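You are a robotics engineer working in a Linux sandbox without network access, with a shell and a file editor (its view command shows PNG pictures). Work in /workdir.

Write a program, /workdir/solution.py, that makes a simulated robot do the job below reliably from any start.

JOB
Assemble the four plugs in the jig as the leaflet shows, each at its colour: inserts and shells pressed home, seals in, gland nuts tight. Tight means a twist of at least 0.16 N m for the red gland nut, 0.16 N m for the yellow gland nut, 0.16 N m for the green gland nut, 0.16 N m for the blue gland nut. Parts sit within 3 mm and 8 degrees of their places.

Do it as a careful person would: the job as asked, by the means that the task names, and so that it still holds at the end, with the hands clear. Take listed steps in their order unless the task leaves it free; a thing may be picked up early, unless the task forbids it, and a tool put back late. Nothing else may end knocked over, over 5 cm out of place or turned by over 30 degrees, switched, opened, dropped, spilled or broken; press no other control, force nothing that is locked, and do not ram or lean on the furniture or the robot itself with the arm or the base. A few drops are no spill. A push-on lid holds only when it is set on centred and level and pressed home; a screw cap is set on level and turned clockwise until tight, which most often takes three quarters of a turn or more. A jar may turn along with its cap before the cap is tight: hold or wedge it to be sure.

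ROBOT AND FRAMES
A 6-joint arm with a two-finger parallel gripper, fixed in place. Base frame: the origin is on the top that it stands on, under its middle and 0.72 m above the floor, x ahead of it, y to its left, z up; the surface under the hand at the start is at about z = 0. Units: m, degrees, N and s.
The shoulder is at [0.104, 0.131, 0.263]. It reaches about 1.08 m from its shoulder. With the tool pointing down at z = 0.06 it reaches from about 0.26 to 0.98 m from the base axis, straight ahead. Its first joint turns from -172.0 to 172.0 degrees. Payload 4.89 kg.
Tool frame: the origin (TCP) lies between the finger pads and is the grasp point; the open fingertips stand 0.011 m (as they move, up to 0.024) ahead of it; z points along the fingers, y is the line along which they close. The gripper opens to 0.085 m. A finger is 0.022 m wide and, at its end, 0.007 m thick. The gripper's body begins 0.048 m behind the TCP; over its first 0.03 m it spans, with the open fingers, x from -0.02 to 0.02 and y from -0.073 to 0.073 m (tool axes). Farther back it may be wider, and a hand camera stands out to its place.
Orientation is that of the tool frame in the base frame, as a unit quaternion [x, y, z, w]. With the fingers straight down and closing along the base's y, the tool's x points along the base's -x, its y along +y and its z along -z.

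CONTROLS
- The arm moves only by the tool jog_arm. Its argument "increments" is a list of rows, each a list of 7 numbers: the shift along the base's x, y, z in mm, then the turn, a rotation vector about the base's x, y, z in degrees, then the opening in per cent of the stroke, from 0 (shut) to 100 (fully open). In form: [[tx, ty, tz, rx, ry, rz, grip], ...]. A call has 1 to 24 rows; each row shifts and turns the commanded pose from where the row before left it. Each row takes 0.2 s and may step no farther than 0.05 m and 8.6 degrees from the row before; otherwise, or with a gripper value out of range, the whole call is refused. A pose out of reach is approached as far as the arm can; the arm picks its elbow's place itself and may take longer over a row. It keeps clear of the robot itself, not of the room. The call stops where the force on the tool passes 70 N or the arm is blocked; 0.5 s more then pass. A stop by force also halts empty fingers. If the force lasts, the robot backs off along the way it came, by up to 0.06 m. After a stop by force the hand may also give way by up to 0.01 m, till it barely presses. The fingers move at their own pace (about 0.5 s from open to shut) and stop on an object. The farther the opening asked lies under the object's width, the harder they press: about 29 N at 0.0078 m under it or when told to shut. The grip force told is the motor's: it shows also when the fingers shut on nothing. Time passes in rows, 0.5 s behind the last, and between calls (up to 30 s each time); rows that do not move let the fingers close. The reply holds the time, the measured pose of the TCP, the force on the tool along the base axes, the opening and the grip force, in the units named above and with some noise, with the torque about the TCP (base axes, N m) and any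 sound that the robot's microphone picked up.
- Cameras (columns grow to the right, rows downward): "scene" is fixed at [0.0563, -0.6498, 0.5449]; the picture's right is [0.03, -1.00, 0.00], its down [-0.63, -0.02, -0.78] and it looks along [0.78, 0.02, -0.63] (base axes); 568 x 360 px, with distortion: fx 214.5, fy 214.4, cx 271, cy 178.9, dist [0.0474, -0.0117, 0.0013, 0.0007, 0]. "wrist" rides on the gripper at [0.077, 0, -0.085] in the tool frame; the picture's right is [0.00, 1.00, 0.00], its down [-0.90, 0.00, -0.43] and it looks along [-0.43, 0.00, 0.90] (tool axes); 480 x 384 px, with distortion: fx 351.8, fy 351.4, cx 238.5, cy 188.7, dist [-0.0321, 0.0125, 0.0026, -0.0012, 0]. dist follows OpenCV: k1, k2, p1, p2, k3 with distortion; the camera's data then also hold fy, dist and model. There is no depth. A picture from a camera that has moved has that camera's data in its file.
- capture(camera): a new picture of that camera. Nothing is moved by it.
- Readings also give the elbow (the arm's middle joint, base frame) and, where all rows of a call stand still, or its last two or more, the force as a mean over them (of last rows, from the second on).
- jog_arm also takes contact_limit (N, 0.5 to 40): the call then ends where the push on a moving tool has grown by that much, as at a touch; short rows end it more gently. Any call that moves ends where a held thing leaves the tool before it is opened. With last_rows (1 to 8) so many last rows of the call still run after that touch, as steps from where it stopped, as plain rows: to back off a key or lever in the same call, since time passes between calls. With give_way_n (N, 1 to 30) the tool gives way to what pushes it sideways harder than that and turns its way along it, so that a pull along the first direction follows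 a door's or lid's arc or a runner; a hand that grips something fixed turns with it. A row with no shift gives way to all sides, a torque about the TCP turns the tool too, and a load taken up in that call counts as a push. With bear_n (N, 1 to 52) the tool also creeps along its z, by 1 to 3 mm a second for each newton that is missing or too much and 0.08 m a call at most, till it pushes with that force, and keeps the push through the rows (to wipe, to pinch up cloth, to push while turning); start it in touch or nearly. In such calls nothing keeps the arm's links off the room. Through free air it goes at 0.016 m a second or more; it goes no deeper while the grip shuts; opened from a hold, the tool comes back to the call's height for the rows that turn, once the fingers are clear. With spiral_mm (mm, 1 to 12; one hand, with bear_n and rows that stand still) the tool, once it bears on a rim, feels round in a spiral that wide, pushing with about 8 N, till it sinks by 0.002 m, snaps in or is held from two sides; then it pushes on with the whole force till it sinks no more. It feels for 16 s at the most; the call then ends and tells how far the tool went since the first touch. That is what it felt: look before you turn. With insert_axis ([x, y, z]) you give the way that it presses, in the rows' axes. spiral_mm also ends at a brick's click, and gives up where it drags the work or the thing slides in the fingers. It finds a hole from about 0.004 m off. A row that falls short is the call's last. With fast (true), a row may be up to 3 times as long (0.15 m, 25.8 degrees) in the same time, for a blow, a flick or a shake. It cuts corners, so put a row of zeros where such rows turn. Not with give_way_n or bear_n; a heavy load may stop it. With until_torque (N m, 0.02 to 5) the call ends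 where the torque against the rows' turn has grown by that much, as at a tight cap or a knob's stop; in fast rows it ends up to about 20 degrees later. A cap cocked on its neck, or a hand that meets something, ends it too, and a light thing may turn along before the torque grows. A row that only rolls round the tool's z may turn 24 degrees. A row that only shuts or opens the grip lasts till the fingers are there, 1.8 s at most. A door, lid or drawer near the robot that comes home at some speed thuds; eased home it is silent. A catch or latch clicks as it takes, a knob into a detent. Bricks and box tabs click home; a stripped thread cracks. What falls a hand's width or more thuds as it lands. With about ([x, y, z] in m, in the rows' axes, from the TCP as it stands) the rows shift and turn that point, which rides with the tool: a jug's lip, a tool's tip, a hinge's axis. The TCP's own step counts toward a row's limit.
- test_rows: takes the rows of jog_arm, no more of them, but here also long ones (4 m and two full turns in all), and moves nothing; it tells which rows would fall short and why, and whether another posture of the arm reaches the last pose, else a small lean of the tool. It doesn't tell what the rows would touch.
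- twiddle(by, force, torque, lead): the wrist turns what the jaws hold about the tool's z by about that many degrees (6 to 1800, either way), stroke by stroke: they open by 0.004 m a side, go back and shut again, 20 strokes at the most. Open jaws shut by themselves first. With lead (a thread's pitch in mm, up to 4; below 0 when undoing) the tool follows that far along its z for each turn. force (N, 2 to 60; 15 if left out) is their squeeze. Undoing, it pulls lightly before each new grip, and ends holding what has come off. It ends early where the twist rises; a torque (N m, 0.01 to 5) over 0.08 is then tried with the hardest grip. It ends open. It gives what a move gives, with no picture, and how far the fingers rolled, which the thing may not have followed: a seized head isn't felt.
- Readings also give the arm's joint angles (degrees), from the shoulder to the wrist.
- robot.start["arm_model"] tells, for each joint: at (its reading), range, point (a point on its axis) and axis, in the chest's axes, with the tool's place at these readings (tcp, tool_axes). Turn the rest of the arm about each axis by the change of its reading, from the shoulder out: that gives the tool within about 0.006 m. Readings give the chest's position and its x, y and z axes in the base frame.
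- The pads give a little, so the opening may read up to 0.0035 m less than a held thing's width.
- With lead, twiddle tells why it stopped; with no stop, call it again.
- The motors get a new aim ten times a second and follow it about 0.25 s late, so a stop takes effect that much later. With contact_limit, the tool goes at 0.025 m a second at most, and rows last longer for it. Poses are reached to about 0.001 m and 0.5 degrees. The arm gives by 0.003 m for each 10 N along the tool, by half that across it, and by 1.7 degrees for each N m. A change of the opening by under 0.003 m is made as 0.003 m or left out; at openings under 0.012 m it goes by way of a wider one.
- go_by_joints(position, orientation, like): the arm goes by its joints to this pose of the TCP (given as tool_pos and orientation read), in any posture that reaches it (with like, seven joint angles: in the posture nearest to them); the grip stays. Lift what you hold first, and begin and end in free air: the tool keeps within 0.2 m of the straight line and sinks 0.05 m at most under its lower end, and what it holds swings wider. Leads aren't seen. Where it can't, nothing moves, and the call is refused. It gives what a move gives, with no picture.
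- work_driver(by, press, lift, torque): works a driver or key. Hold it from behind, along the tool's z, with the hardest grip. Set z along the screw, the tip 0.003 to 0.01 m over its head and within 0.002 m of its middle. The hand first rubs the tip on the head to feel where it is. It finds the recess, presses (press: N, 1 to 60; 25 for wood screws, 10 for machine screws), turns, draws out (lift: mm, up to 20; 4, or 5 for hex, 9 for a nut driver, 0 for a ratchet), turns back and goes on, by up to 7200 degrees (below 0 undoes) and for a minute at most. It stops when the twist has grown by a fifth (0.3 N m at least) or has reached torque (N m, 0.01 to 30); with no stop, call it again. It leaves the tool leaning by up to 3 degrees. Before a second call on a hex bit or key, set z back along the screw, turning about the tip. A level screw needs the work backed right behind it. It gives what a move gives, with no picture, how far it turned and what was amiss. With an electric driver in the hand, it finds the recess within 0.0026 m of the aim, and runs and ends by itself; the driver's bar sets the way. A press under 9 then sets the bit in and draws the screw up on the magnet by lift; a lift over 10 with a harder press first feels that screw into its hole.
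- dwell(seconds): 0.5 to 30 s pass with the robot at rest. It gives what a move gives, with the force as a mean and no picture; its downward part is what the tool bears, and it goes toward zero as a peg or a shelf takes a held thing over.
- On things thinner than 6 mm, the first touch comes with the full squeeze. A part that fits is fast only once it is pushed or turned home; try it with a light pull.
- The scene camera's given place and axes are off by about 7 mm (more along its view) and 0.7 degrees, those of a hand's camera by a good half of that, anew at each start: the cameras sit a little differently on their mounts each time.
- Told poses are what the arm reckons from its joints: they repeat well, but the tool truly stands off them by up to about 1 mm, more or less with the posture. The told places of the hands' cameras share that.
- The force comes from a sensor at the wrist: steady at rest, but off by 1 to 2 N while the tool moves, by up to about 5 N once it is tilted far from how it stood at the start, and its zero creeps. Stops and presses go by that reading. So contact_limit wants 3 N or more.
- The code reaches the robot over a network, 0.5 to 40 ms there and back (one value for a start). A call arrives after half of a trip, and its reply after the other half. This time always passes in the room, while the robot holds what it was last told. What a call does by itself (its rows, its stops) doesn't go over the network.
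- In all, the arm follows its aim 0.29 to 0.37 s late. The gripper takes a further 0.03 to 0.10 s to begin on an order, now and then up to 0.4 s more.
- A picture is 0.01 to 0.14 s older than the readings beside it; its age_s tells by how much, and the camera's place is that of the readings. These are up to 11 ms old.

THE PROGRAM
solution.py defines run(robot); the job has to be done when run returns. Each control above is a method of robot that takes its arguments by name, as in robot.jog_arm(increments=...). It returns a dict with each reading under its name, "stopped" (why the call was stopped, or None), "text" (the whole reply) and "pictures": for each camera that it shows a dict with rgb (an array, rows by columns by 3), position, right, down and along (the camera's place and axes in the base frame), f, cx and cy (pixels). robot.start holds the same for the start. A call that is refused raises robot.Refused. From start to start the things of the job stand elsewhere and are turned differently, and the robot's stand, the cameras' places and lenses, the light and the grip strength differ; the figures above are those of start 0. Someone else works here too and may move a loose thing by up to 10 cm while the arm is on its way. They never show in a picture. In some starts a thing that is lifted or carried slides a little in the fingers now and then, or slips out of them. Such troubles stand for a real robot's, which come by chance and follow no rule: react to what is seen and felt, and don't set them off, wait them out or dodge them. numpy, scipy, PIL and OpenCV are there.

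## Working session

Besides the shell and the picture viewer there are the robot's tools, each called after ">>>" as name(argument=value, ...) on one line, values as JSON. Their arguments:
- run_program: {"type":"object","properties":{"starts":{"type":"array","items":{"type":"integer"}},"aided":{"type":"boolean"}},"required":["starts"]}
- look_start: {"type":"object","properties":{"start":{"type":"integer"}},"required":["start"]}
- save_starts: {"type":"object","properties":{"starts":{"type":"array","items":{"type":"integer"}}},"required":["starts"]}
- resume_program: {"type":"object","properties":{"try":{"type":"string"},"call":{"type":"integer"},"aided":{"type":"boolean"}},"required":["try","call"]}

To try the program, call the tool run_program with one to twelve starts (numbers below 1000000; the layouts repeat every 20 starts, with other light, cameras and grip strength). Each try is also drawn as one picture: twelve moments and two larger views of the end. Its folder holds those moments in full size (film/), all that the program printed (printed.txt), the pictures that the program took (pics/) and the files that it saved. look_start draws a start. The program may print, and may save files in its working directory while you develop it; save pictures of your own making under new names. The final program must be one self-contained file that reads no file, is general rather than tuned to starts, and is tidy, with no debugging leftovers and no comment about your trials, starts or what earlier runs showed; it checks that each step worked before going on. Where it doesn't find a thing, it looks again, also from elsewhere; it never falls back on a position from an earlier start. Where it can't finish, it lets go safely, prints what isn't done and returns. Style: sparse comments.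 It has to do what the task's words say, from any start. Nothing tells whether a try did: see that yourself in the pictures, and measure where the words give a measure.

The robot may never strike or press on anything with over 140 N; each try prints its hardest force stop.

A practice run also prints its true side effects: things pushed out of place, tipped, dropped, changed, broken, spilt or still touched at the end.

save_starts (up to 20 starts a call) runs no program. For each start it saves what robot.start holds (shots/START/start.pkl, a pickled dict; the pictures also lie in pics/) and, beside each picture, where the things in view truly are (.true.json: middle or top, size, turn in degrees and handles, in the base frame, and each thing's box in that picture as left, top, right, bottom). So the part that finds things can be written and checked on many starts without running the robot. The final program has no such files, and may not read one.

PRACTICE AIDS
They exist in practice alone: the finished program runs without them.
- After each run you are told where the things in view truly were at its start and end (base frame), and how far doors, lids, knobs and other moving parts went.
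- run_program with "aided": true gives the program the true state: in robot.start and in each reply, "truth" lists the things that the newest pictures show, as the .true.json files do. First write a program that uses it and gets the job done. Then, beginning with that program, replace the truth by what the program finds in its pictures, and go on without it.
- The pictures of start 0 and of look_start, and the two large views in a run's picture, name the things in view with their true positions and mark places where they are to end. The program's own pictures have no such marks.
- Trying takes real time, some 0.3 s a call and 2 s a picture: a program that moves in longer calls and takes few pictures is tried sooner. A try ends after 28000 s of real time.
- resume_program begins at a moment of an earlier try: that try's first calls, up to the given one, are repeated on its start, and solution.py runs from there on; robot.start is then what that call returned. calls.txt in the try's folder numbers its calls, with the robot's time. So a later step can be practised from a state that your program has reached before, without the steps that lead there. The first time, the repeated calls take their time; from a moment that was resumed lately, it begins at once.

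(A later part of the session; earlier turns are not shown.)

View /workdir/tmp/a.png

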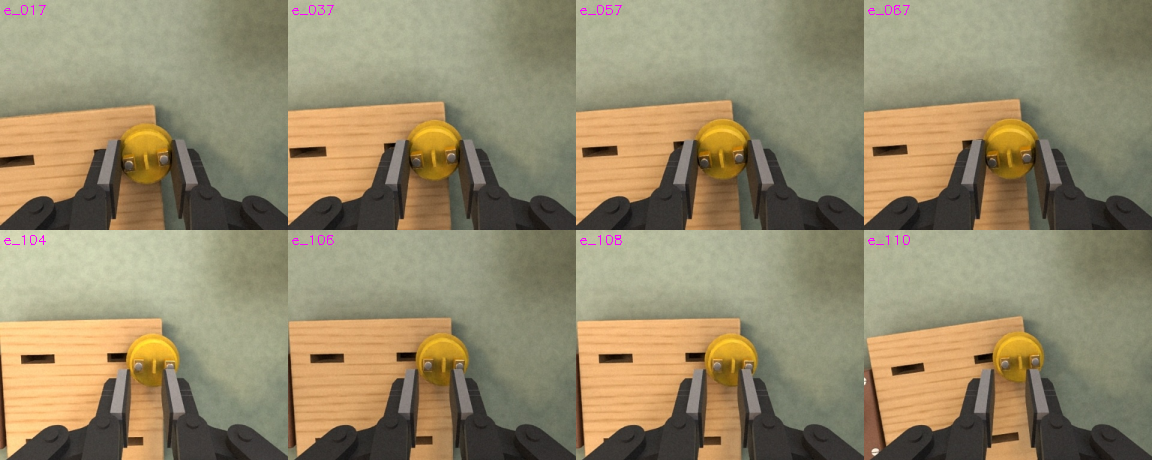

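```bash
cd /workdir; ls; wc -l src/*.py; cat build.sh; cat src/85_wedged.py
```

```text
__pycache__
base.py
build.sh
dev.py
dev_main.py
ed.py
exp.py
lg.sh
lib.py
off.py
par.sh
pics
runs
shots
solution.py
src
start0
tmp
  103 src/10_head.py
  114 src/15_hand.py
   94 src/20_view.py
   99 src/30_jig.py
  114 src/40_parts.py
  235 src/45_fit.py
  165 src/50_bench.py
  202 src/60_arm.py
  104 src/70_stock.py
  122 src/75_grasp.py
  364 src/80_handling.py
   79 src/85_wedged.py
  201 src/90_job.py
 1996 total
#!/bin/bash
# concatenates the sources; with no argument into lib.py (for offline work), with "final" into solution.py
cd /workdir
cat src/*.py > lib.py
if [ "$1" = final ]; then cp lib.py solution.py; fi


# ---------------------------------------------------------------- freeing a wedged insert

BLOCK_RIM = (rot_z([0, 90, 180, 270]) @ grid([BLOCK_HALF], np.linspace(-BLOCK_HALF, BLOCK_HALF, 12), [3 - BLOCK_HEIGHT / 2]).T).transpose(0, 2, 1).reshape(-1, 3)
SLOT_MIDDLE = 33.0
BACKING_FORCE, WIGGLE, PIN_DEPTH = 7.0, 5.5, 20.0


class Corkscrew:
    """Backs the block against the jig, twists the insert out of it, sets it into its slot, and brings the block back."""

    def __init__(self, handler, part):
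        self.handler, self.arm, self.bench, self.part = handler, handler.arm, handler.bench, part
        self.home = self.bench.block
        self.in_block = self.home.inverse() @ part.pose

    def berths(self):
        """Places where a face of the block far from the insert meets a side of the jig: (block pose, direction into the jig)."""
        jig = self.bench.jig
        for side, quarter in itertools.product(range(4), range(4)):
            (inward, across, _), (depth, span) = (jig.R @ rot_z(90 * side)).T, np.roll(JIG_HALF, side)
            R = jig.R @ rot_z(90 * quarter)
            offset = R @ self.in_block.p
            for along in np.arange(-span, span + 1, span / round(span / 12)) if offset @ inward < -20 else ():
                centre = jig.p - (depth + BLOCK_HALF) * inward + (along - offset @ across) * across
                yield Pose(R, np.r_[centre[:2], self.home.p[2]]), inward

    def plan(self, tool):
        """The shortest free way to a berth, as poses of the block."""
        bench, grasp, options = self.bench, self.home.inverse() @ tool, []
        bench.carved[bench.covered(bench.boxes()[1:], 20)] = 0
        bench.put_block(None)
        for berth, inward in self.berths():
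            way = straight(self.home, berth.shifted(-10 * inward), 10, 4)
            free = bench.clearance(np.array([pose.to_world(BLOCK_RIM) for pose in way[1:]]), self.part).min(initial=9)
            if free > 0 and bench.room(*stack([pose @ grasp for pose in way + [berth]]), hand_points(INSERT.width), self.part).min() > 0:
                options.append((len(way) - min(free, 9), [self.home] + way, berth, inward))
        bench.put_block(self.home)
        for _, way, berth, inward in sorted(options, key=first)[:5]:
            if self.arm.can_follow([pose @ grasp for pose in way + [berth]]):
                return way, berth, inward
        raise Trouble(f"the {self.part} is wedged in the block, which has no free way to the jig")

    def twist_out(self, inward, rest):
        """The pins slide while they are twisted to and fro, and the block's weight then draws them out."""
        arm, pilot = self.arm, self.handler.pilot
        start, advance = arm.aim, 0.0
        pivot = start.to_world(pilot.in_hand.p)
        middle = wrap(bearing(inward) - bearing(start.R @ pilot.in_hand.R[:, 0]), 90)
        for rise in np.minimum(np.arange(1, 80), PIN_DEPTH + 3):
            advance += np.clip((BACKING_FORCE + (arm.load - rest)[:3] @ inward) / 8, -1, 1)
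            if advance > 5 or not self.handler.is_holding():
                break
            turns = rot_z(middle + WIGGLE * np.array([1, 1, 0, -1, -1, 0] * 4))
            arm.follow([Pose(R @ start.R, pivot + R @ (start.p - pivot) + advance * inward + rise * UP) for R in turns])
        return Pose(arm.aim.R, pivot - arm.aim.R @ pilot.in_hand.p)

    def free(self, tool):
        arm, handler = self.arm, self.handler
        way, berth, inward = self.plan(tool)
        handler.close_on(self.part, tool)
        grasp, rest = self.home.inverse() @ arm.aim, arm.load
        if not arm.follow([pose @ grasp for pose in way[1:]], contact_limit=8) or arm.line(arm.aim.shifted(25 * inward), 2, contact_limit=4):
            raise Trouble("the block did not come up against the jig")
        self.bench.put_block(berth)
        low = self.twist_out(inward, rest)
        into_slot = np.r_[SLOT_MIDDLE * np.sign(self.in_block.p[:2]) - self.in_block.p[:2], 0]
        for offset in SEARCH:
            arm.line(low.shifted(berth.R @ into_slot + offset + (PIN_DEPTH + 4) * UP), 10)
            if arm.lift(-PIN_DEPTH, 2, contact_limit=3):
                break
            arm.lift(5)
        else:
            raise Trouble(f"the {self.part} does not go into its slot")
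        grasp = berth.inverse() @ arm.aim
        arm.follow([pose @ grasp for pose in way[::-1]], contact_limit=8)
        self.bench.put_block(self.home)
        handler.let_go(SAFE_HEIGHT)
```

```bash
cd /workdir; cat src/90_job.py
```

```text
# ---------------------------------------------------------------- the job

STEPS = (INSERT, SHELL, SEAL, NUT)
LOOKOUTS = (-75, -50, -25, 0, 25, 50)


def lookout(heading):
    """A pose close to the arm's base, clear of the bench's furnishings, from which the hand's camera looks outwards."""
    return Pose(rot_z(heading), SHOULDER * [1, 1, 0]) @ Pose(rot_y(-15) @ TOOL_DOWN, [340, 0, 290])


class Job:
    def __init__(self, robot):
        self.arm = Arm(robot)
        self.pilot = self.bench = self.stock = self.handler = None
        self.stations, self.levels = {}, [-0.4]
        self.done = {colour: 0 for colour in COLOURS}
        self.mishaps = (Trouble, robot.Refused, ValueError, cv2.error)

    def jig_guesses(self):
        """Draws the hand in and looks round; yields sure finds at once, doubtful ones last."""
        arm, doubtful = self.arm, []
        start = np.clip(bearing(arm.aim.p - SHOULDER), LOOKOUTS[0] + 5, LOOKOUTS[-1])
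        arm.follow(swing(arm.aim, Pose(rolled(-UP, lookout(start).p, arm.roll), lookout(start).p)))
        for heading in sorted(LOOKOUTS, key=lambda heading: abs(heading - start)):
            arm.follow(swing(arm.aim, lookout(heading)))
            for score, jig in spot_jig(arm.picture(), SHOULDER + 600 * rot_z(heading)[:, 0], 450, 5)[:1]:
                if score > 0.72:
                    yield jig
                if score > 0.35:
                    doubtful.append((score, jig))
        for _, jig in sorted(doubtful, key=first, reverse=True):
            yield jig

    def measure_jig(self, jig):
        """Looks at the jig from all round; that also tells how the hand's camera truly sits."""
        arm = self.arm
        self.pilot = Pilot(arm, Bench(jig))
        view = self.pilot.look(jig.p, 330, azimuth=bearing(jig.R[:, 1]))
        found = spot_jig(view, jig.p, 300, 3) if view else []
        if not found:
            raise Trouble("the jig is not there")
        jig = self.pilot.bench.jig = found[0][1]
        arm.bench_tint = view.bench_tint
        views, heading = [view], bearing(-arm.aim.R[:, 0]) + arm.roll
        for roll, slant_wanted in [(-135, 22), (-80, 42), (-45, 22), (45, 22), (90, 42), (135, 22)][::-1 if arm.roll > 0 else 1]:
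            views += filter(None, [self.pilot.look(jig.p, 270, slant_wanted, heading - roll)])
        jig, arm.mount = calibrate(views, jig, arm.mount)
        return jig, views

    def get_ready(self):
        for guess in self.jig_guesses():
            try:
                jig, views = self.measure_jig(guess)
                break
            except self.mishaps as trouble:
                print(f"Looking for the jig again: {trouble}.")
        else:
            raise Trouble("the jig was not found")
        self.bench = self.pilot.bench = Bench(jig)
        self.bench.carve(views)
        self.stations = {colour: jig @ Pose(np.eye(3), [STATIONS[i], 0, 0]) for colour, i in station_colours(views, jig).items()}
        self.stock = Stock(self.pilot)
        self.handler = Handler(self.stock)
        self.attempt(self.stock.take, views)

    def count_as_on(self, part, colour, R):
        part.station = colour
        self.stock.put(part, Pose(R, self.stations[colour].p + HOME_HEIGHT[part.shape] * UP))

    def choose(self, shape, colour):
        """The part that goes on a plug next, or is on it already."""
        stock = self.stock
        fitting = [part for part in stock.parts if part.shape is shape and part.colour in (colour, "black") and part.station in (None, colour)]
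        if set(stock.missing()) - stock.unfound or all(part.pose is None for part in fitting):
            stock.take()
        found = [part for part in fitting if part.pose is not None]
        if not found:
            # It may have slipped onto its plug; whether it has is felt next.
            self.count_as_on(fitting[0], colour, self.stations[colour].R)
            return fitting[0]
        return min(found, key=lambda part: (part.station is None, part.tries, np.linalg.norm(part.centre - self.stations[colour].p)))

    def move_on(self, part, colour):
        """Takes a part one stage nearer to its plug; tells whether it snapped home there."""
        handler = self.handler
        self.stock.locate(part)
        planner = Planner(self.bench, part, self.stations[colour])
        grasp = handler.reach(part, planner)
        if grasp is None:
            part.failed_grasps.clear()
            handler.nudge(part)
            raise Trouble(f"there was no room to take the {part}")
        if self.stock.has_moved(part, self.arm.picture()):
            raise Trouble(f"the {part} has moved")
        if self.bench.is_wedged(part):
            Corkscrew(handler, part).free(grasp)
            return False
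        handler.pick(part, grasp)
        place, is_home = handler.carry(planner)
        if not is_home:
            part.rests.append(place)
            handler.set_down(place)
            return False
        snaps = self.arm.snaps
        handler.fit(place)
        handler.let_go(ENTRY[part.shape] + 15)
        self.count_as_on(part, colour, place.R)
        return self.arm.snaps == snaps + 1 and not self.arm.popped and part.shape in (INSERT, SHELL)

    def feel(self, part, force, highest):
        """Presses on a part of a plug; returns how far above its place it stands, going by the parts that were felt to be home."""
        level = self.handler.press(part, force)
        height = level - np.median(self.levels)
        if abs(height) < 1.5:
            self.levels.append(level)
        if not -2.2 < height < highest:
            part.station = None
            self.stock.put(part, None)
            raise Trouble(f"the {part} does not sit on its plug")
        return height

    def take_off(self, part, height):
        """Lifts a part that sits askew off its plug, for a fresh start."""
        self.stock.put(part, part.pose.shifted(height * UP))
        planner, part.station = Planner(self.bench, part, self.stations[part.station]), None
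        grasp = self.handler.reach(part, planner)
        if grasp is not None:
            self.handler.pick(part, grasp)

    def fasten(self, nut):
        arm, height, home, in_doubt = self.arm, RISES[NUT][0], nut.pose, False
        for _ in range(5):
            self.stock.put(nut, home.shifted(height * UP))
            twist = self.attempt(Wrench(self.handler, nut).tighten, in_doubt) or 0.0
            self.stock.put(nut, home)
            snaps = arm.snaps
            height = self.feel(nut, 32 if twist > TIGHT else 8, 11)
            in_doubt = twist <= TIGHT or height > 1.4
            if not in_doubt and arm.snaps == snaps and not arm.popped:
                return
        raise Trouble(f"the {nut} does not come tight")

    def install(self, shape, colour):
        part, snapped = self.choose(shape, colour), False
        part.tries += 1
        for _ in range(5):
            if part.station is None:
                snapped = self.move_on(part, colour)
        if part.station is None:
            raise Trouble(f"could not turn the {part} upright")
        if shape is NUT:
            self.fasten(part)
        elif not snapped:
            height = self.feel(part, 12 if shape is SEAL else 32, 25)
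            if height > 1.5:
                self.take_off(part, height)
                raise Trouble(f"the {part} did not go home")
        self.done[colour] += 1

    def attempt(self, step, *arguments):
        try:
            return step(*arguments)
        except self.mishaps as trouble:
            print(f"Trouble: {trouble}.")
            self.recover()
            return None

    def recover(self):
        """Gets the hand empty and into free air."""
        arm, pilot = self.arm, self.pilot
        for _ in range(3):
            if pilot.held and self.handler.is_holding():
                arm.lift(15, 10, contact_limit=10)
                with contextlib.suppress(*self.mishaps):
                    self.handler.put_away()
        pilot.held = None
        arm.set_gap(min(arm.gap + 8, FULL_GAP))
        lowest = arm.aim.to_world(hand_points(arm.gap))[:, 2].min()
        arm.lift(max(110 - lowest, 1), 10, contact_limit=12)

    def assemble(self):
        self.get_ready()
        for stage, shape in enumerate(STEPS):
            for colour in list(np.repeat(COLOURS, 2)) * 4:
                if self.done[colour] == stage:
                    self.attempt(self.install, shape, colour)
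        self.arm.lift(60, 10, contact_limit=12)
        self.pilot.look(self.bench.jig.p + 50 * UP, 330, 8, bearing(self.bench.jig.R[:, 1]))


def run(robot):
    job = Job(robot)
    try:
        job.assemble()
    except job.mishaps as trouble:
        print(f"Stopped: {trouble}.")
    for colour, count in job.done.items():
        print(f"{colour} plug:", "not done: " + ", ".join(shape.name for shape in STEPS[count:]) if count < len(STEPS) else "assembled")
```

```bash
cd /workdir; cat solution.py | tail -80
```

```text
import sys; sys.path.insert(0,'/workdir')
from lib import *
from dev import *
def run(robot):
    spy=Spy(robot)
    st=dict(robot.start); st['pictures']=spy.capture(camera='wrist')['pictures']; spy.start=st
    arm=Arm(spy); rest=np.zeros(4)
    def truth(tag):
        r=spy.capture(camera='wrist'); T={t['name']:t for t in r['truth']}; t=T.get('yellow pin insert'); b=T.get('slotted block')
        cv2.imwrite(f'e_{spy.n:03d}.jpg',r['pictures']['wrist']['rgb'][:,:,::-1])
        load=arm.load-rest; c=np.array(t['centre'])*1000
        tw=load[3]-np.cross(c-arm.pose.p,load[:3])[2]/1000
        say('TRUTH',spy.n,tag,c,t['yaw'],t['tilt'],'block',b and (np.array(b['centre'])*1000,b['yaw'],b['tilt']),'F',load[:3],'tw %.2f'%tw,'gap',round(arm.gap,1)); return t
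    t=truth('start'); c=np.array(t['centre'])*1000
    R1=rot_z(355)@TOOL_DOWN@rot_y(22)
    contact=np.array([0,0,fingertip(31)-3.2]); tool=Pose(R1,c+9*UP-R1@contact)
    arm.asked_gap=42
    arm.follow(swing(arm.aim,tool.shifted(30*UP))); arm.anchor(); arm.line(tool,10,contact_limit=5); rest=arm.load
    arm.set_gap(20); truth('gripped')
    arm.lift(2); truth('lifted')
    home=Pose(rot_z(1),[241,-256,12]); berth=Pose(rot_z(0),[271,-360,12]); inward=np.array([0,-1.,0])
    grasp=home.inverse()@arm.aim; inh=arm.aim.to_local(c+2*UP)
    mid=Pose(rot_z(0),[241,-345,12])
    way=straight(home,mid,10,4)+straight(mid,berth.shifted(-10*inward),10,4)
    assert arm.can_follow([p@grasp for p in way])
    arm.follow([p@grasp for p in way],contact_limit=15); truth('near'); rest=arm.load*[1,1,0,1]+rest*[0,0,1,0]
    arm.line(arm.aim.shifted(25*inward),2,contact_limit=8); truth('touch')
    start=arm.aim; pivot=start.to_world(inh); advance=0
    def pose(psi,rise):
        R=rot_z(psi); return Pose(R@start.R,pivot+R@(start.p-pivot)+advance*inward+rise*UP)
    for k in range(100):
        rise=min(2+0.35*k,22)
        advance+=np.clip((7+(arm.load-rest)[:3]@inward)/8,-1,1)
        if advance>7: break
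        arm.follow([pose(-1.5+7*s,rise) for s in [0,-1,-1,0,1,1]*4])
        if k%4==0 or advance>3.5: truth(f'rise {rise:.1f} adv {advance:.1f}')
    arm.follow([pose(-1.5,rise+5)]*2); truth('end')
```

```bash
cd /workdir; cat src/10_head.py src/40_parts.py src/50_bench.py
```

```text
"""Assembles four plugs in their jig: inserts, shells, seals, gland nuts. Lengths are in mm."""
import contextlib
import copy
import itertools
import re

import cv2
import numpy as np
from scipy import ndimage
from scipy.optimize import least_squares
from scipy.spatial.transform import Rotation

COLOURS = ("red", "yellow", "green", "blue")
UP = np.array([0.0, 0.0, 1.0])
TOOL_DOWN = np.diag([-1.0, 1.0, -1.0])

JIG_HALF = (148.0, 35.5)
JIG_HEIGHT = 26.0
STATIONS = (-111.0, -37.0, 37.0, 111.0)
PATCH_Y, PATCH_HALF = -29.4, (17.0, 5.5)
PIN_X = 9.5
BLOCK_HALF, BLOCK_HEIGHT = 62.0, 24.0
LEAFLET_HALF, LEAFLET_HEIGHT, LEAFLET_SLOPE = 210.0, 275.0, 2.0


class Trouble(Exception):
    """A step did not work out."""


def turn(axis, degrees):
    """Rotation matrices about an axis; broadcasts over the angles."""
    axis = np.asarray(axis, float)
    vec = np.radians(np.asarray(degrees, float))[..., None] * axis / np.linalg.norm(axis, axis=-1, keepdims=True)
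    return Rotation.from_rotvec(vec.reshape(-1, 3)).as_matrix().reshape(vec.shape[:-1] + (3, 3))


def rot_z(degrees):
    return turn(UP, degrees)


def rot_y(degrees):
    return turn([0, 1, 0], degrees)


def from_rotvec(degrees):
    return Rotation.from_rotvec(degrees, degrees=True).as_matrix()


def to_rotvec(R):
    return Rotation.from_matrix(R).as_rotvec(degrees=True)


def unit(v):
    return v / np.maximum(np.linalg.norm(v, axis=-1, keepdims=True), 1e-9)


def wrap(degrees, period=360.0):
    return (degrees + period / 2) % period - period / 2


def bearing(v):
    return np.degrees(np.arctan2(v[..., 1], v[..., 0]))


def slant(v):
    """Angle between a direction and the vertical."""
    return np.degrees(np.arccos(np.clip(v[..., 2], -1, 1)))


def ramp(x, zero, one):
    return np.clip((x - zero) / (one - zero), 0, 1)


def first(item):
    return item[0]


def grid(*axes):
    return np.stack(np.meshgrid(*axes, indexing="ij"), -1).reshape(-1, len(axes)).astype(float)


class Pose:
    def __init__(self, R, p):
        self.R, self.p = np.asarray(R, float), np.asarray(p, float)

    def __matmul__(self, other):
        return Pose(self.R @ other.R, self.R @ other.p + self.p)

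    def inverse(self):
        return Pose(self.R.T, -self.R.T @ self.p)

    def to_world(self, points):
        return np.asarray(points, float) @ self.R.T + self.p

    def to_local(self, points):
        return (np.asarray(points, float) - self.p) @ self.R

    def shifted(self, by):
        return Pose(self.R, self.p + by)

    @property
    def axis(self):
        return self.R[:, 2]


# ---------------------------------------------------------------- the parts' shapes

RADIALS = rot_z(np.arange(0, 360, 15))[:, :, 0]


def spread(a, b, step=1.2):
    count = max(1, int(round(np.linalg.norm(b - a) / step)))
    return a + (np.arange(count)[:, None] + 0.5) / count * (b - a)


class Lathe:
    """A round solid; its section runs counter-clockwise through (radius, z)."""

    def __init__(self, section, x=0.0):
        self.section, self.offset = np.array(section, float), np.array([x, 0.0, 0.0])
        steps = np.roll(self.section, -1, 0) - self.section
        self.normals = unit(steps[:, ::-1] * [1, -1])
        self.map = np.zeros((480, 240), np.uint8)
        cv2.fillPoly(self.map, [((self.section + [0, 30]) * 8).round().astype(np.int32)], 1)
        rings = [RADIALS * r + z * UP + self.offset for r, z in self.section]
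        self.pieces = [np.r_[a, b] for a, b, step in zip(rings, rings[1:], steps) if step[1] > 0]

    def inside(self, points):
        q = points - self.offset
        rows, columns = ((q[..., 2] + 30) * 8).round().astype(int), (np.hypot(q[..., 0], q[..., 1]) * 8).round().astype(int)
        return self.map[rows.clip(0, 479), columns.clip(0, 239)] > 0

    def edges(self, eye):
        eye = eye - self.offset
        for i, ((r, z), normal) in enumerate(zip(self.section, self.normals)):
            if r > 0:
                count = int(2 * np.pi * r / 1.2)
                frames = rot_z(np.arange(count) * 360 / count)
                ring = frames[:, :, 0] * r + z * UP
                facing = [((frames[:, :, 0] * n[0] + n[1] * UP) * (eye - ring)).sum(1) for n in (self.normals[i - 1], normal)]
                shows = (facing[0] * facing[1] < 0) | (self.normals[i - 1] @ normal < 0.5)
                yield ring[shows] + self.offset, frames[shows, :, 1]
            if normal[0] > 0.05:
                cosine = (r - normal[1] * (eye[2] - z) / normal[0]) / max(np.hypot(*eye[:2]), 1e-6)
                for side in (-1, 1) if abs(cosine) < 1 else ():
                    radial = rot_z(bearing(eye) + side * np.degrees(np.arccos(cosine)))[:, 0]
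                    a, b = (radial * radius + height * UP for radius, height in self.section[[i, (i + 1) % len(self.section)]])
                    yield spread(a, b) + self.offset, np.tile(unit(b - a), (len(spread(a, b)), 1))


class Box:
    def __init__(self, centre, half):
        self.centre, self.half = np.array(centre, float), np.array(half, float)
        self.pieces = [self.centre + grid([-1, 1], [-1, 1], [-1, 1]) * self.half]

    def inside(self, points):
        return (np.abs(points - self.centre) < self.half).all(-1)

    def edges(self, eye):
        for a, b in itertools.combinations(self.pieces[0], 2):
            if np.count_nonzero(a - b) == 1:
                yield spread(a, b), np.tile(unit(b - a), (len(spread(a, b)), 1))


class Shape:
    """A part about the middle of its bounding box, z up as it sits in the plug."""

    def __init__(self, name, body, extras=()):
        self.name, self.body, self.solids = name, body, [body, *extras]
        self.pieces = [piece for solid in self.solids for piece in solid.pieces]
        self.hull = np.unique(np.concatenate(self.pieces).round(2), axis=0)
        self.radius = np.linalg.norm(self.hull, axis=1).max()
        self.width = 2 * self.hull[:, 0].max()
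        self.half_height = round(self.hull[:, 2].max())
        self.middle = np.average([piece.mean(0) for piece in body.pieces], 0, [np.ptp(piece, axis=0).prod() for piece in body.pieces])

    def edges(self, eye, solids=None):
        """Points of the outline and creases that show from the eye, with their directions."""
        points, directions = (np.concatenate(items) for items in zip(*(edge for solid in solids or self.solids for edge in solid.edges(eye))))
        sight = points[:, None] + unit(eye - points)[:, None] * np.r_[0.6, 1.2, np.arange(2, 46, 1.5)][:, None]
        outward = unit(points * [1, 1, 0]) * 0.15
        hidden = np.any([solid.inside(sight + outward[:, None]) for solid in self.solids], 0).any(1)
        return points[~hidden], directions[~hidden]


INSERT = Shape("insert", Lathe([(0, -2.6), (18.4, -2.6), (18.5, 1.3), (15.5, 1.3), (15.5, 11.9), (0, 11.9)]), [
    *(Lathe([(0, -22), (1, -22), (1.9, -20), (1.9, -2.6), (0, -2.6)], x) for x in (-PIN_X, PIN_X)),
    *(Box((x, 0, 16), (2.9, 3.95, 4.05)) for x in (-PIN_X, PIN_X)),
    *(Lathe([(0, 20), (2.15, 20), (2.15, 21.8), (0, 21.8)], x) for x in (-PIN_X, PIN_X)),
    Box((0, 0, 16.3), (0.75, 3.75, 4.4))])
SHELL = Shape("shell", Lathe([(16, -21.7), (18.45, -21.7), (18.7, -18), (18.7, 4.7), (17.7, 7.9), (12, 12), (10.1, 14.2),
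                              (9.7, 21.7), (6.9, 21.7), (6.9, 8), (16, 2)]))
NUT = Shape("gland nut", Lathe([(10, -10.6), (13.5, -10.6), (13.9, -7), (13.9, 7), (13, 11), (4.7, 11), (4.7, 8.3), (10, 8.3)]))
SEAL = Shape("seal", Lathe([(3.6, -8.6), (6.25, -8.6), (6.55, -6.5), (6.55, 6.5), (6.25, 8.6), (3.6, 8.6)]))
BLOCK = Shape("block", Box((0, 0, 0), (BLOCK_HALF, BLOCK_HALF, BLOCK_HEIGHT / 2)))


class Part:
    """A part; its pose is None while it is in the hand or not found."""

    def __init__(self, shape, colour):
        self.shape, self.colour = shape, colour
        self.pose, self.station, self.tries = None, None, 0
        self.rests, self.failed_grasps = [], []

    def __str__(self):
        return self.shape.name if self.shape is SEAL else f"{self.colour} {self.shape.name}"

    @property
    def centre(self):
        return self.pose.p

    def solids(self):
        return [self.pose.to_world(piece) for piece in self.shape.pieces]

    def hull(self):
        return self.pose.to_world(self.shape.hull)


# ---------------------------------------------------------------- what stands on the bench

class Bench:
    """A height map laid along the jig; y runs from the jig towards the leaflet and the wall."""
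    HALF, COARSE, FINE = np.array([760.0, 560.0]), 5.0, 1.25
    LEVELS = np.r_[np.arange(0, 91, 3), 100, 115, 130, 160, 190, 220, 250, 280]
    UNKNOWN, WALL = 110.0, 415.0
    # The shelf on the wall: its front edge, and the free height under it and its brackets by y.
    SHELF_EDGE, UNDER_SHELF = 193.0, ((245, 395), (605, 425))

    def __init__(self, jig):
        self.jig = jig
        self.frame = Pose(jig.R, jig.p * [1, 1, 0])
        self.local = level_grid((0, 0), self.HALF, self.COARSE, 0)
        self.cells = self.frame.to_world(self.local)
        self.carved = np.full(self.cells.shape[:2], self.UNKNOWN)
        self.parts, self.block = [], None
        self.leaflet, self.leaflet_half = self.frame @ Pose(np.eye(3), [0, 145, 0]), LEAFLET_HALF + 160
        self.fields = {}

    def changed(self):
        self.fields = {}

    def carved_by(self, views, heights):
        """Whatever lies on a ray that ends on bare bench is free air."""
        heights = heights.copy()
        for view in views:
            bare = cv2.erode((view.shade("bench") * view.clear > 0.5).astype(np.float32), np.ones((3, 3)))
            for z in (0, 12, 25, 40, 60, 80):
                todo = heights > z
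                heights[todo] = np.where(view.at(bare, self.cells[todo] + z * UP) > 0.5, z, heights[todo])
        return heights

    def carve(self, views):
        self.carved = self.carved_by(views, self.carved)
        self.changed()

    def match(self, solid, ignored, yaws, outside):
        """Where a footprint fits best: solid within, free round it. Outside tells how far points lie beyond it."""
        around = level_grid((0, 0), (250, 120), self.COARSE, 0)
        guesses = []
        for yaw in yaws:
            beyond = outside(*(around @ rot_z(yaw)).transpose(2, 0, 1)[:2])
            inner, ring = (cv2.filter2D(np.where(ignored, 0.6, image), -1, where / where.sum())
                           for image, where in ((solid, beyond < 0), (~solid, (beyond > 0) & (beyond < 15))))
            score = inner ** 3 * ring * (np.abs(self.local[..., :2]) < (480, 280)).all(-1)
            guesses.append((score.max(), Pose(self.frame.R @ rot_z(yaw), self.cells[np.unravel_index(score.argmax(), score.shape)])))
        return max(guesses, key=first)

    def find_furnishings(self, views):
        """Places the leaflet by its foot, and the slotted block."""
        heights = self.carved_by(views, np.full(self.carved.shape, self.UNKNOWN))
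        x, y = np.moveaxis(self.local[..., :2], -1, 0)
        score, foot = self.match(heights > 0, (y < 100) | (y > 320) | (np.abs(x) > 400), np.arange(-12, 12.1, 0.5),
                                 lambda x, y: np.where(y > 25, 99, np.maximum(np.abs(x) - LEAFLET_HALF, -y)))
        if score > 0.6:
            self.leaflet, self.leaflet_half = foot, LEAFLET_HALF
        ignored = self.covered(self.boxes()[:1], 0) | (from_plate(self.cells) < 70)
        score, pose = self.match(heights > BLOCK_HEIGHT + 1, ignored, np.arange(0, 90, 3.0), lambda x, y: np.maximum(np.abs(x), np.abs(y)) - BLOCK_HALF)
        views = best_views(views, pose.p, 70, 6)
        if score > 0.45 and views:
            self.block = fit_edges(BLOCK, pose.shifted(BLOCK_HEIGHT / 2 * UP), views, [6, 6, 0.2, 0, 0, 5], reach=4)
        self.changed()

    def put_block(self, pose):
        self.block = pose
        self.changed()

    def behind_leaflet(self, points, margin):
        x, y = np.moveaxis(self.leaflet.to_local(points)[..., :2], -1, 0)
        return np.where(np.abs(x) < self.leaflet_half + margin, np.maximum(y + margin, 0), 0)

    def boxes(self):
        return [(self.jig, JIG_HALF, JIG_HEIGHT)] + ([(self.block, (BLOCK_HALF, BLOCK_HALF), BLOCK_HEIGHT)] if self.block else [])

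    def covered(self, boxes, margin):
        return np.any([(np.abs(pose.to_local(self.cells)[..., :2]) < np.add(half, margin)).all(-1) for pose, half, _ in boxes], 0)

    def in_the_open(self, points):
        """Which points lie on the bench, the jig or the block, rather than on the leaflet or the robot."""
        low = ndimage.uniform_filter(((self.carved < 25) | self.covered(self.boxes(), 0)).astype(np.float32), 13)
        is_low = ndimage.map_coordinates(low, (self.to_index(points) * self.FINE / self.COARSE).T, order=0) > 0.3
        return is_low & (self.behind_leaflet(points, 0) < 3) & (from_plate(points) > 20)

    def is_wedged(self, part):
        """Whether an insert's pins clamp the wall between one of the block's slots and its edge."""
        if part.shape is not INSERT or not self.block or slant(part.pose.axis) > 12 or part.centre[2] > BLOCK_HEIGHT + 9:
            return False
        beyond = np.abs(self.block.to_local(part.pose.to_world([[-PIN_X, 0, 0], [PIN_X, 0, 0]]))[:, :2]).max(1) - BLOCK_HALF
        return beyond.min() < -11 and beyond.max() > -4

    def placed_parts(self):
        return [part for part in self.parts if part.pose is not None]

    def round_about(self, part):
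        return np.linalg.norm((self.cells - part.centre)[..., :2], axis=-1) < part.shape.radius + 20

    def strange_things(self, leaflet_margin):
        """Heights of everything but the jig, the block and the parts."""
        heights, y = self.carved.copy(), self.local[..., 1]
        heights[ndimage.binary_opening(heights == self.UNKNOWN, np.ones((20, 20))) & (y > 150)] = LEAFLET_HEIGHT
        heights[self.covered(self.boxes(), 20) | (self.behind_leaflet(self.cells, 25) > 0)] = 0
        for part in self.placed_parts():
            heights[self.round_about(part)] = 0
        heights = np.maximum(heights, np.minimum(LEAFLET_SLOPE * self.behind_leaflet(self.cells, leaflet_margin), LEAFLET_HEIGHT))
        heights[y > self.WALL] = 999
        return heights

    def to_index(self, points):
        return (self.frame.to_local(points)[..., :2] + self.HALF) / self.FINE

    def heights(self, without):
        size = (2 * self.HALF / self.FINE).astype(int) + 1
        # For a part that has proved hard to get at, the hand may go closer to the leaflet.
        heights = self.strange_things(np.interp(without.tries if without else 0, (1, 3), (10, 2)))
        heights = cv2.resize(heights.astype(np.float32), tuple(size[::-1]), interpolation=cv2.INTER_NEAREST)
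        patches = [(pose.to_world(grid([-half[0], half[0]], [-half[1], half[1]], [0])), top) for pose, half, top in self.boxes()]
        patches.append((SHOULDER + 135 * rot_z(np.arange(0, 360, 20))[:, :, 0], 270))
        for part in self.placed_parts():
            if part is not without:
                patches += [(points, points[:, 2].max()) for points in part.solids()]
        for points, top in patches:
            corners = self.to_index(points)[:, ::-1]
            low = np.clip(corners.min(0).astype(int), 0, size[::-1] - 1)
            window = heights[low[1]:max(int(corners[:, 1].max()) + 2, 0), low[0]:max(int(corners[:, 0].max()) + 2, 0)]
            if window.size:
                stamp = np.zeros(window.shape, np.float32)
                cv2.fillConvexPoly(stamp, cv2.convexHull(((corners - low) * 16).round().astype(np.int32)), float(top), shift=4)
                np.maximum(window, stamp, out=window)
        return heights

    def clearance(self, points, without=None):
        """Level distance from each point to the nearest thing that reaches up to it."""
        if without not in self.fields:
            heights = self.heights(without)
            self.fields = {**dict(list(self.fields.items())[-1:]), without: np.array([
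                (4 * self.FINE * cv2.distanceTransform((heights <= level).astype(np.uint8), cv2.DIST_L2, 5).clip(0, 50)).astype(np.uint8)
                for level in self.LEVELS])}
        field = self.fields[without]
        i, j = np.moveaxis(np.clip(self.to_index(points).round().astype(int), 0, np.array(field.shape[1:]) - 1), -1, 0)
        level = np.searchsorted(self.LEVELS, points[..., 2] - 1.5, "right") - 1
        return np.where(level < 0, -1.0, np.minimum(field[level, i, j] / 4 - self.FINE / 2, from_plate(points) - 1))

    def work_spot(self, without):
        """A free and handy place in front of the jig."""
        spots = self.frame.to_world(grid(np.arange(-200, 201, 20), np.arange(-240, -90, 20), [0]))
        around = np.concatenate([RADIALS * radius + height * UP for radius, height in ((0, 2), (50, 2), (100, 20), (160, 50))])
        free = np.minimum(self.clearance(spots[:, None] + around, without), 30).mean(1)
        free += np.minimum(self.clearance(spots + 2 * UP, without), 50)
        free -= 30 * ramp(Posture(TOOL_DOWN, spots).heading, -88, -103) + np.abs(np.linalg.norm((spots - SHOULDER)[:, :2], axis=1) - 520) / 60
        for earlier in without.rests[:-1]:
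            free -= 12 * ramp(np.linalg.norm((spots - earlier.p)[:, :2], axis=1), 120, 0)
        return spots[np.argmax(free)]

    def room(self, R, p, points, without=None):
        """For tool poses, the least clearance of these tool points and of the arm; negative out of reach."""
        posture = Posture(R, p)
        hand = self.clearance(points @ np.swapaxes(R, -1, -2) + p[..., None, :], without).min(-1)
        links = posture.links()
        arm_clear = (self.clearance(links[..., 5:, :] - 58 * UP, without) > 55).all(-1)
        y, z = self.frame.to_local(links)[..., 1] + 60, links[..., 2] + 60
        from_shelf = np.maximum(self.SHELF_EDGE - y, np.interp(y, *self.UNDER_SHELF) - z).min(-1)
        return np.where(posture.in_reach & arm_clear, np.minimum(hand, from_shelf), -9.0)
```

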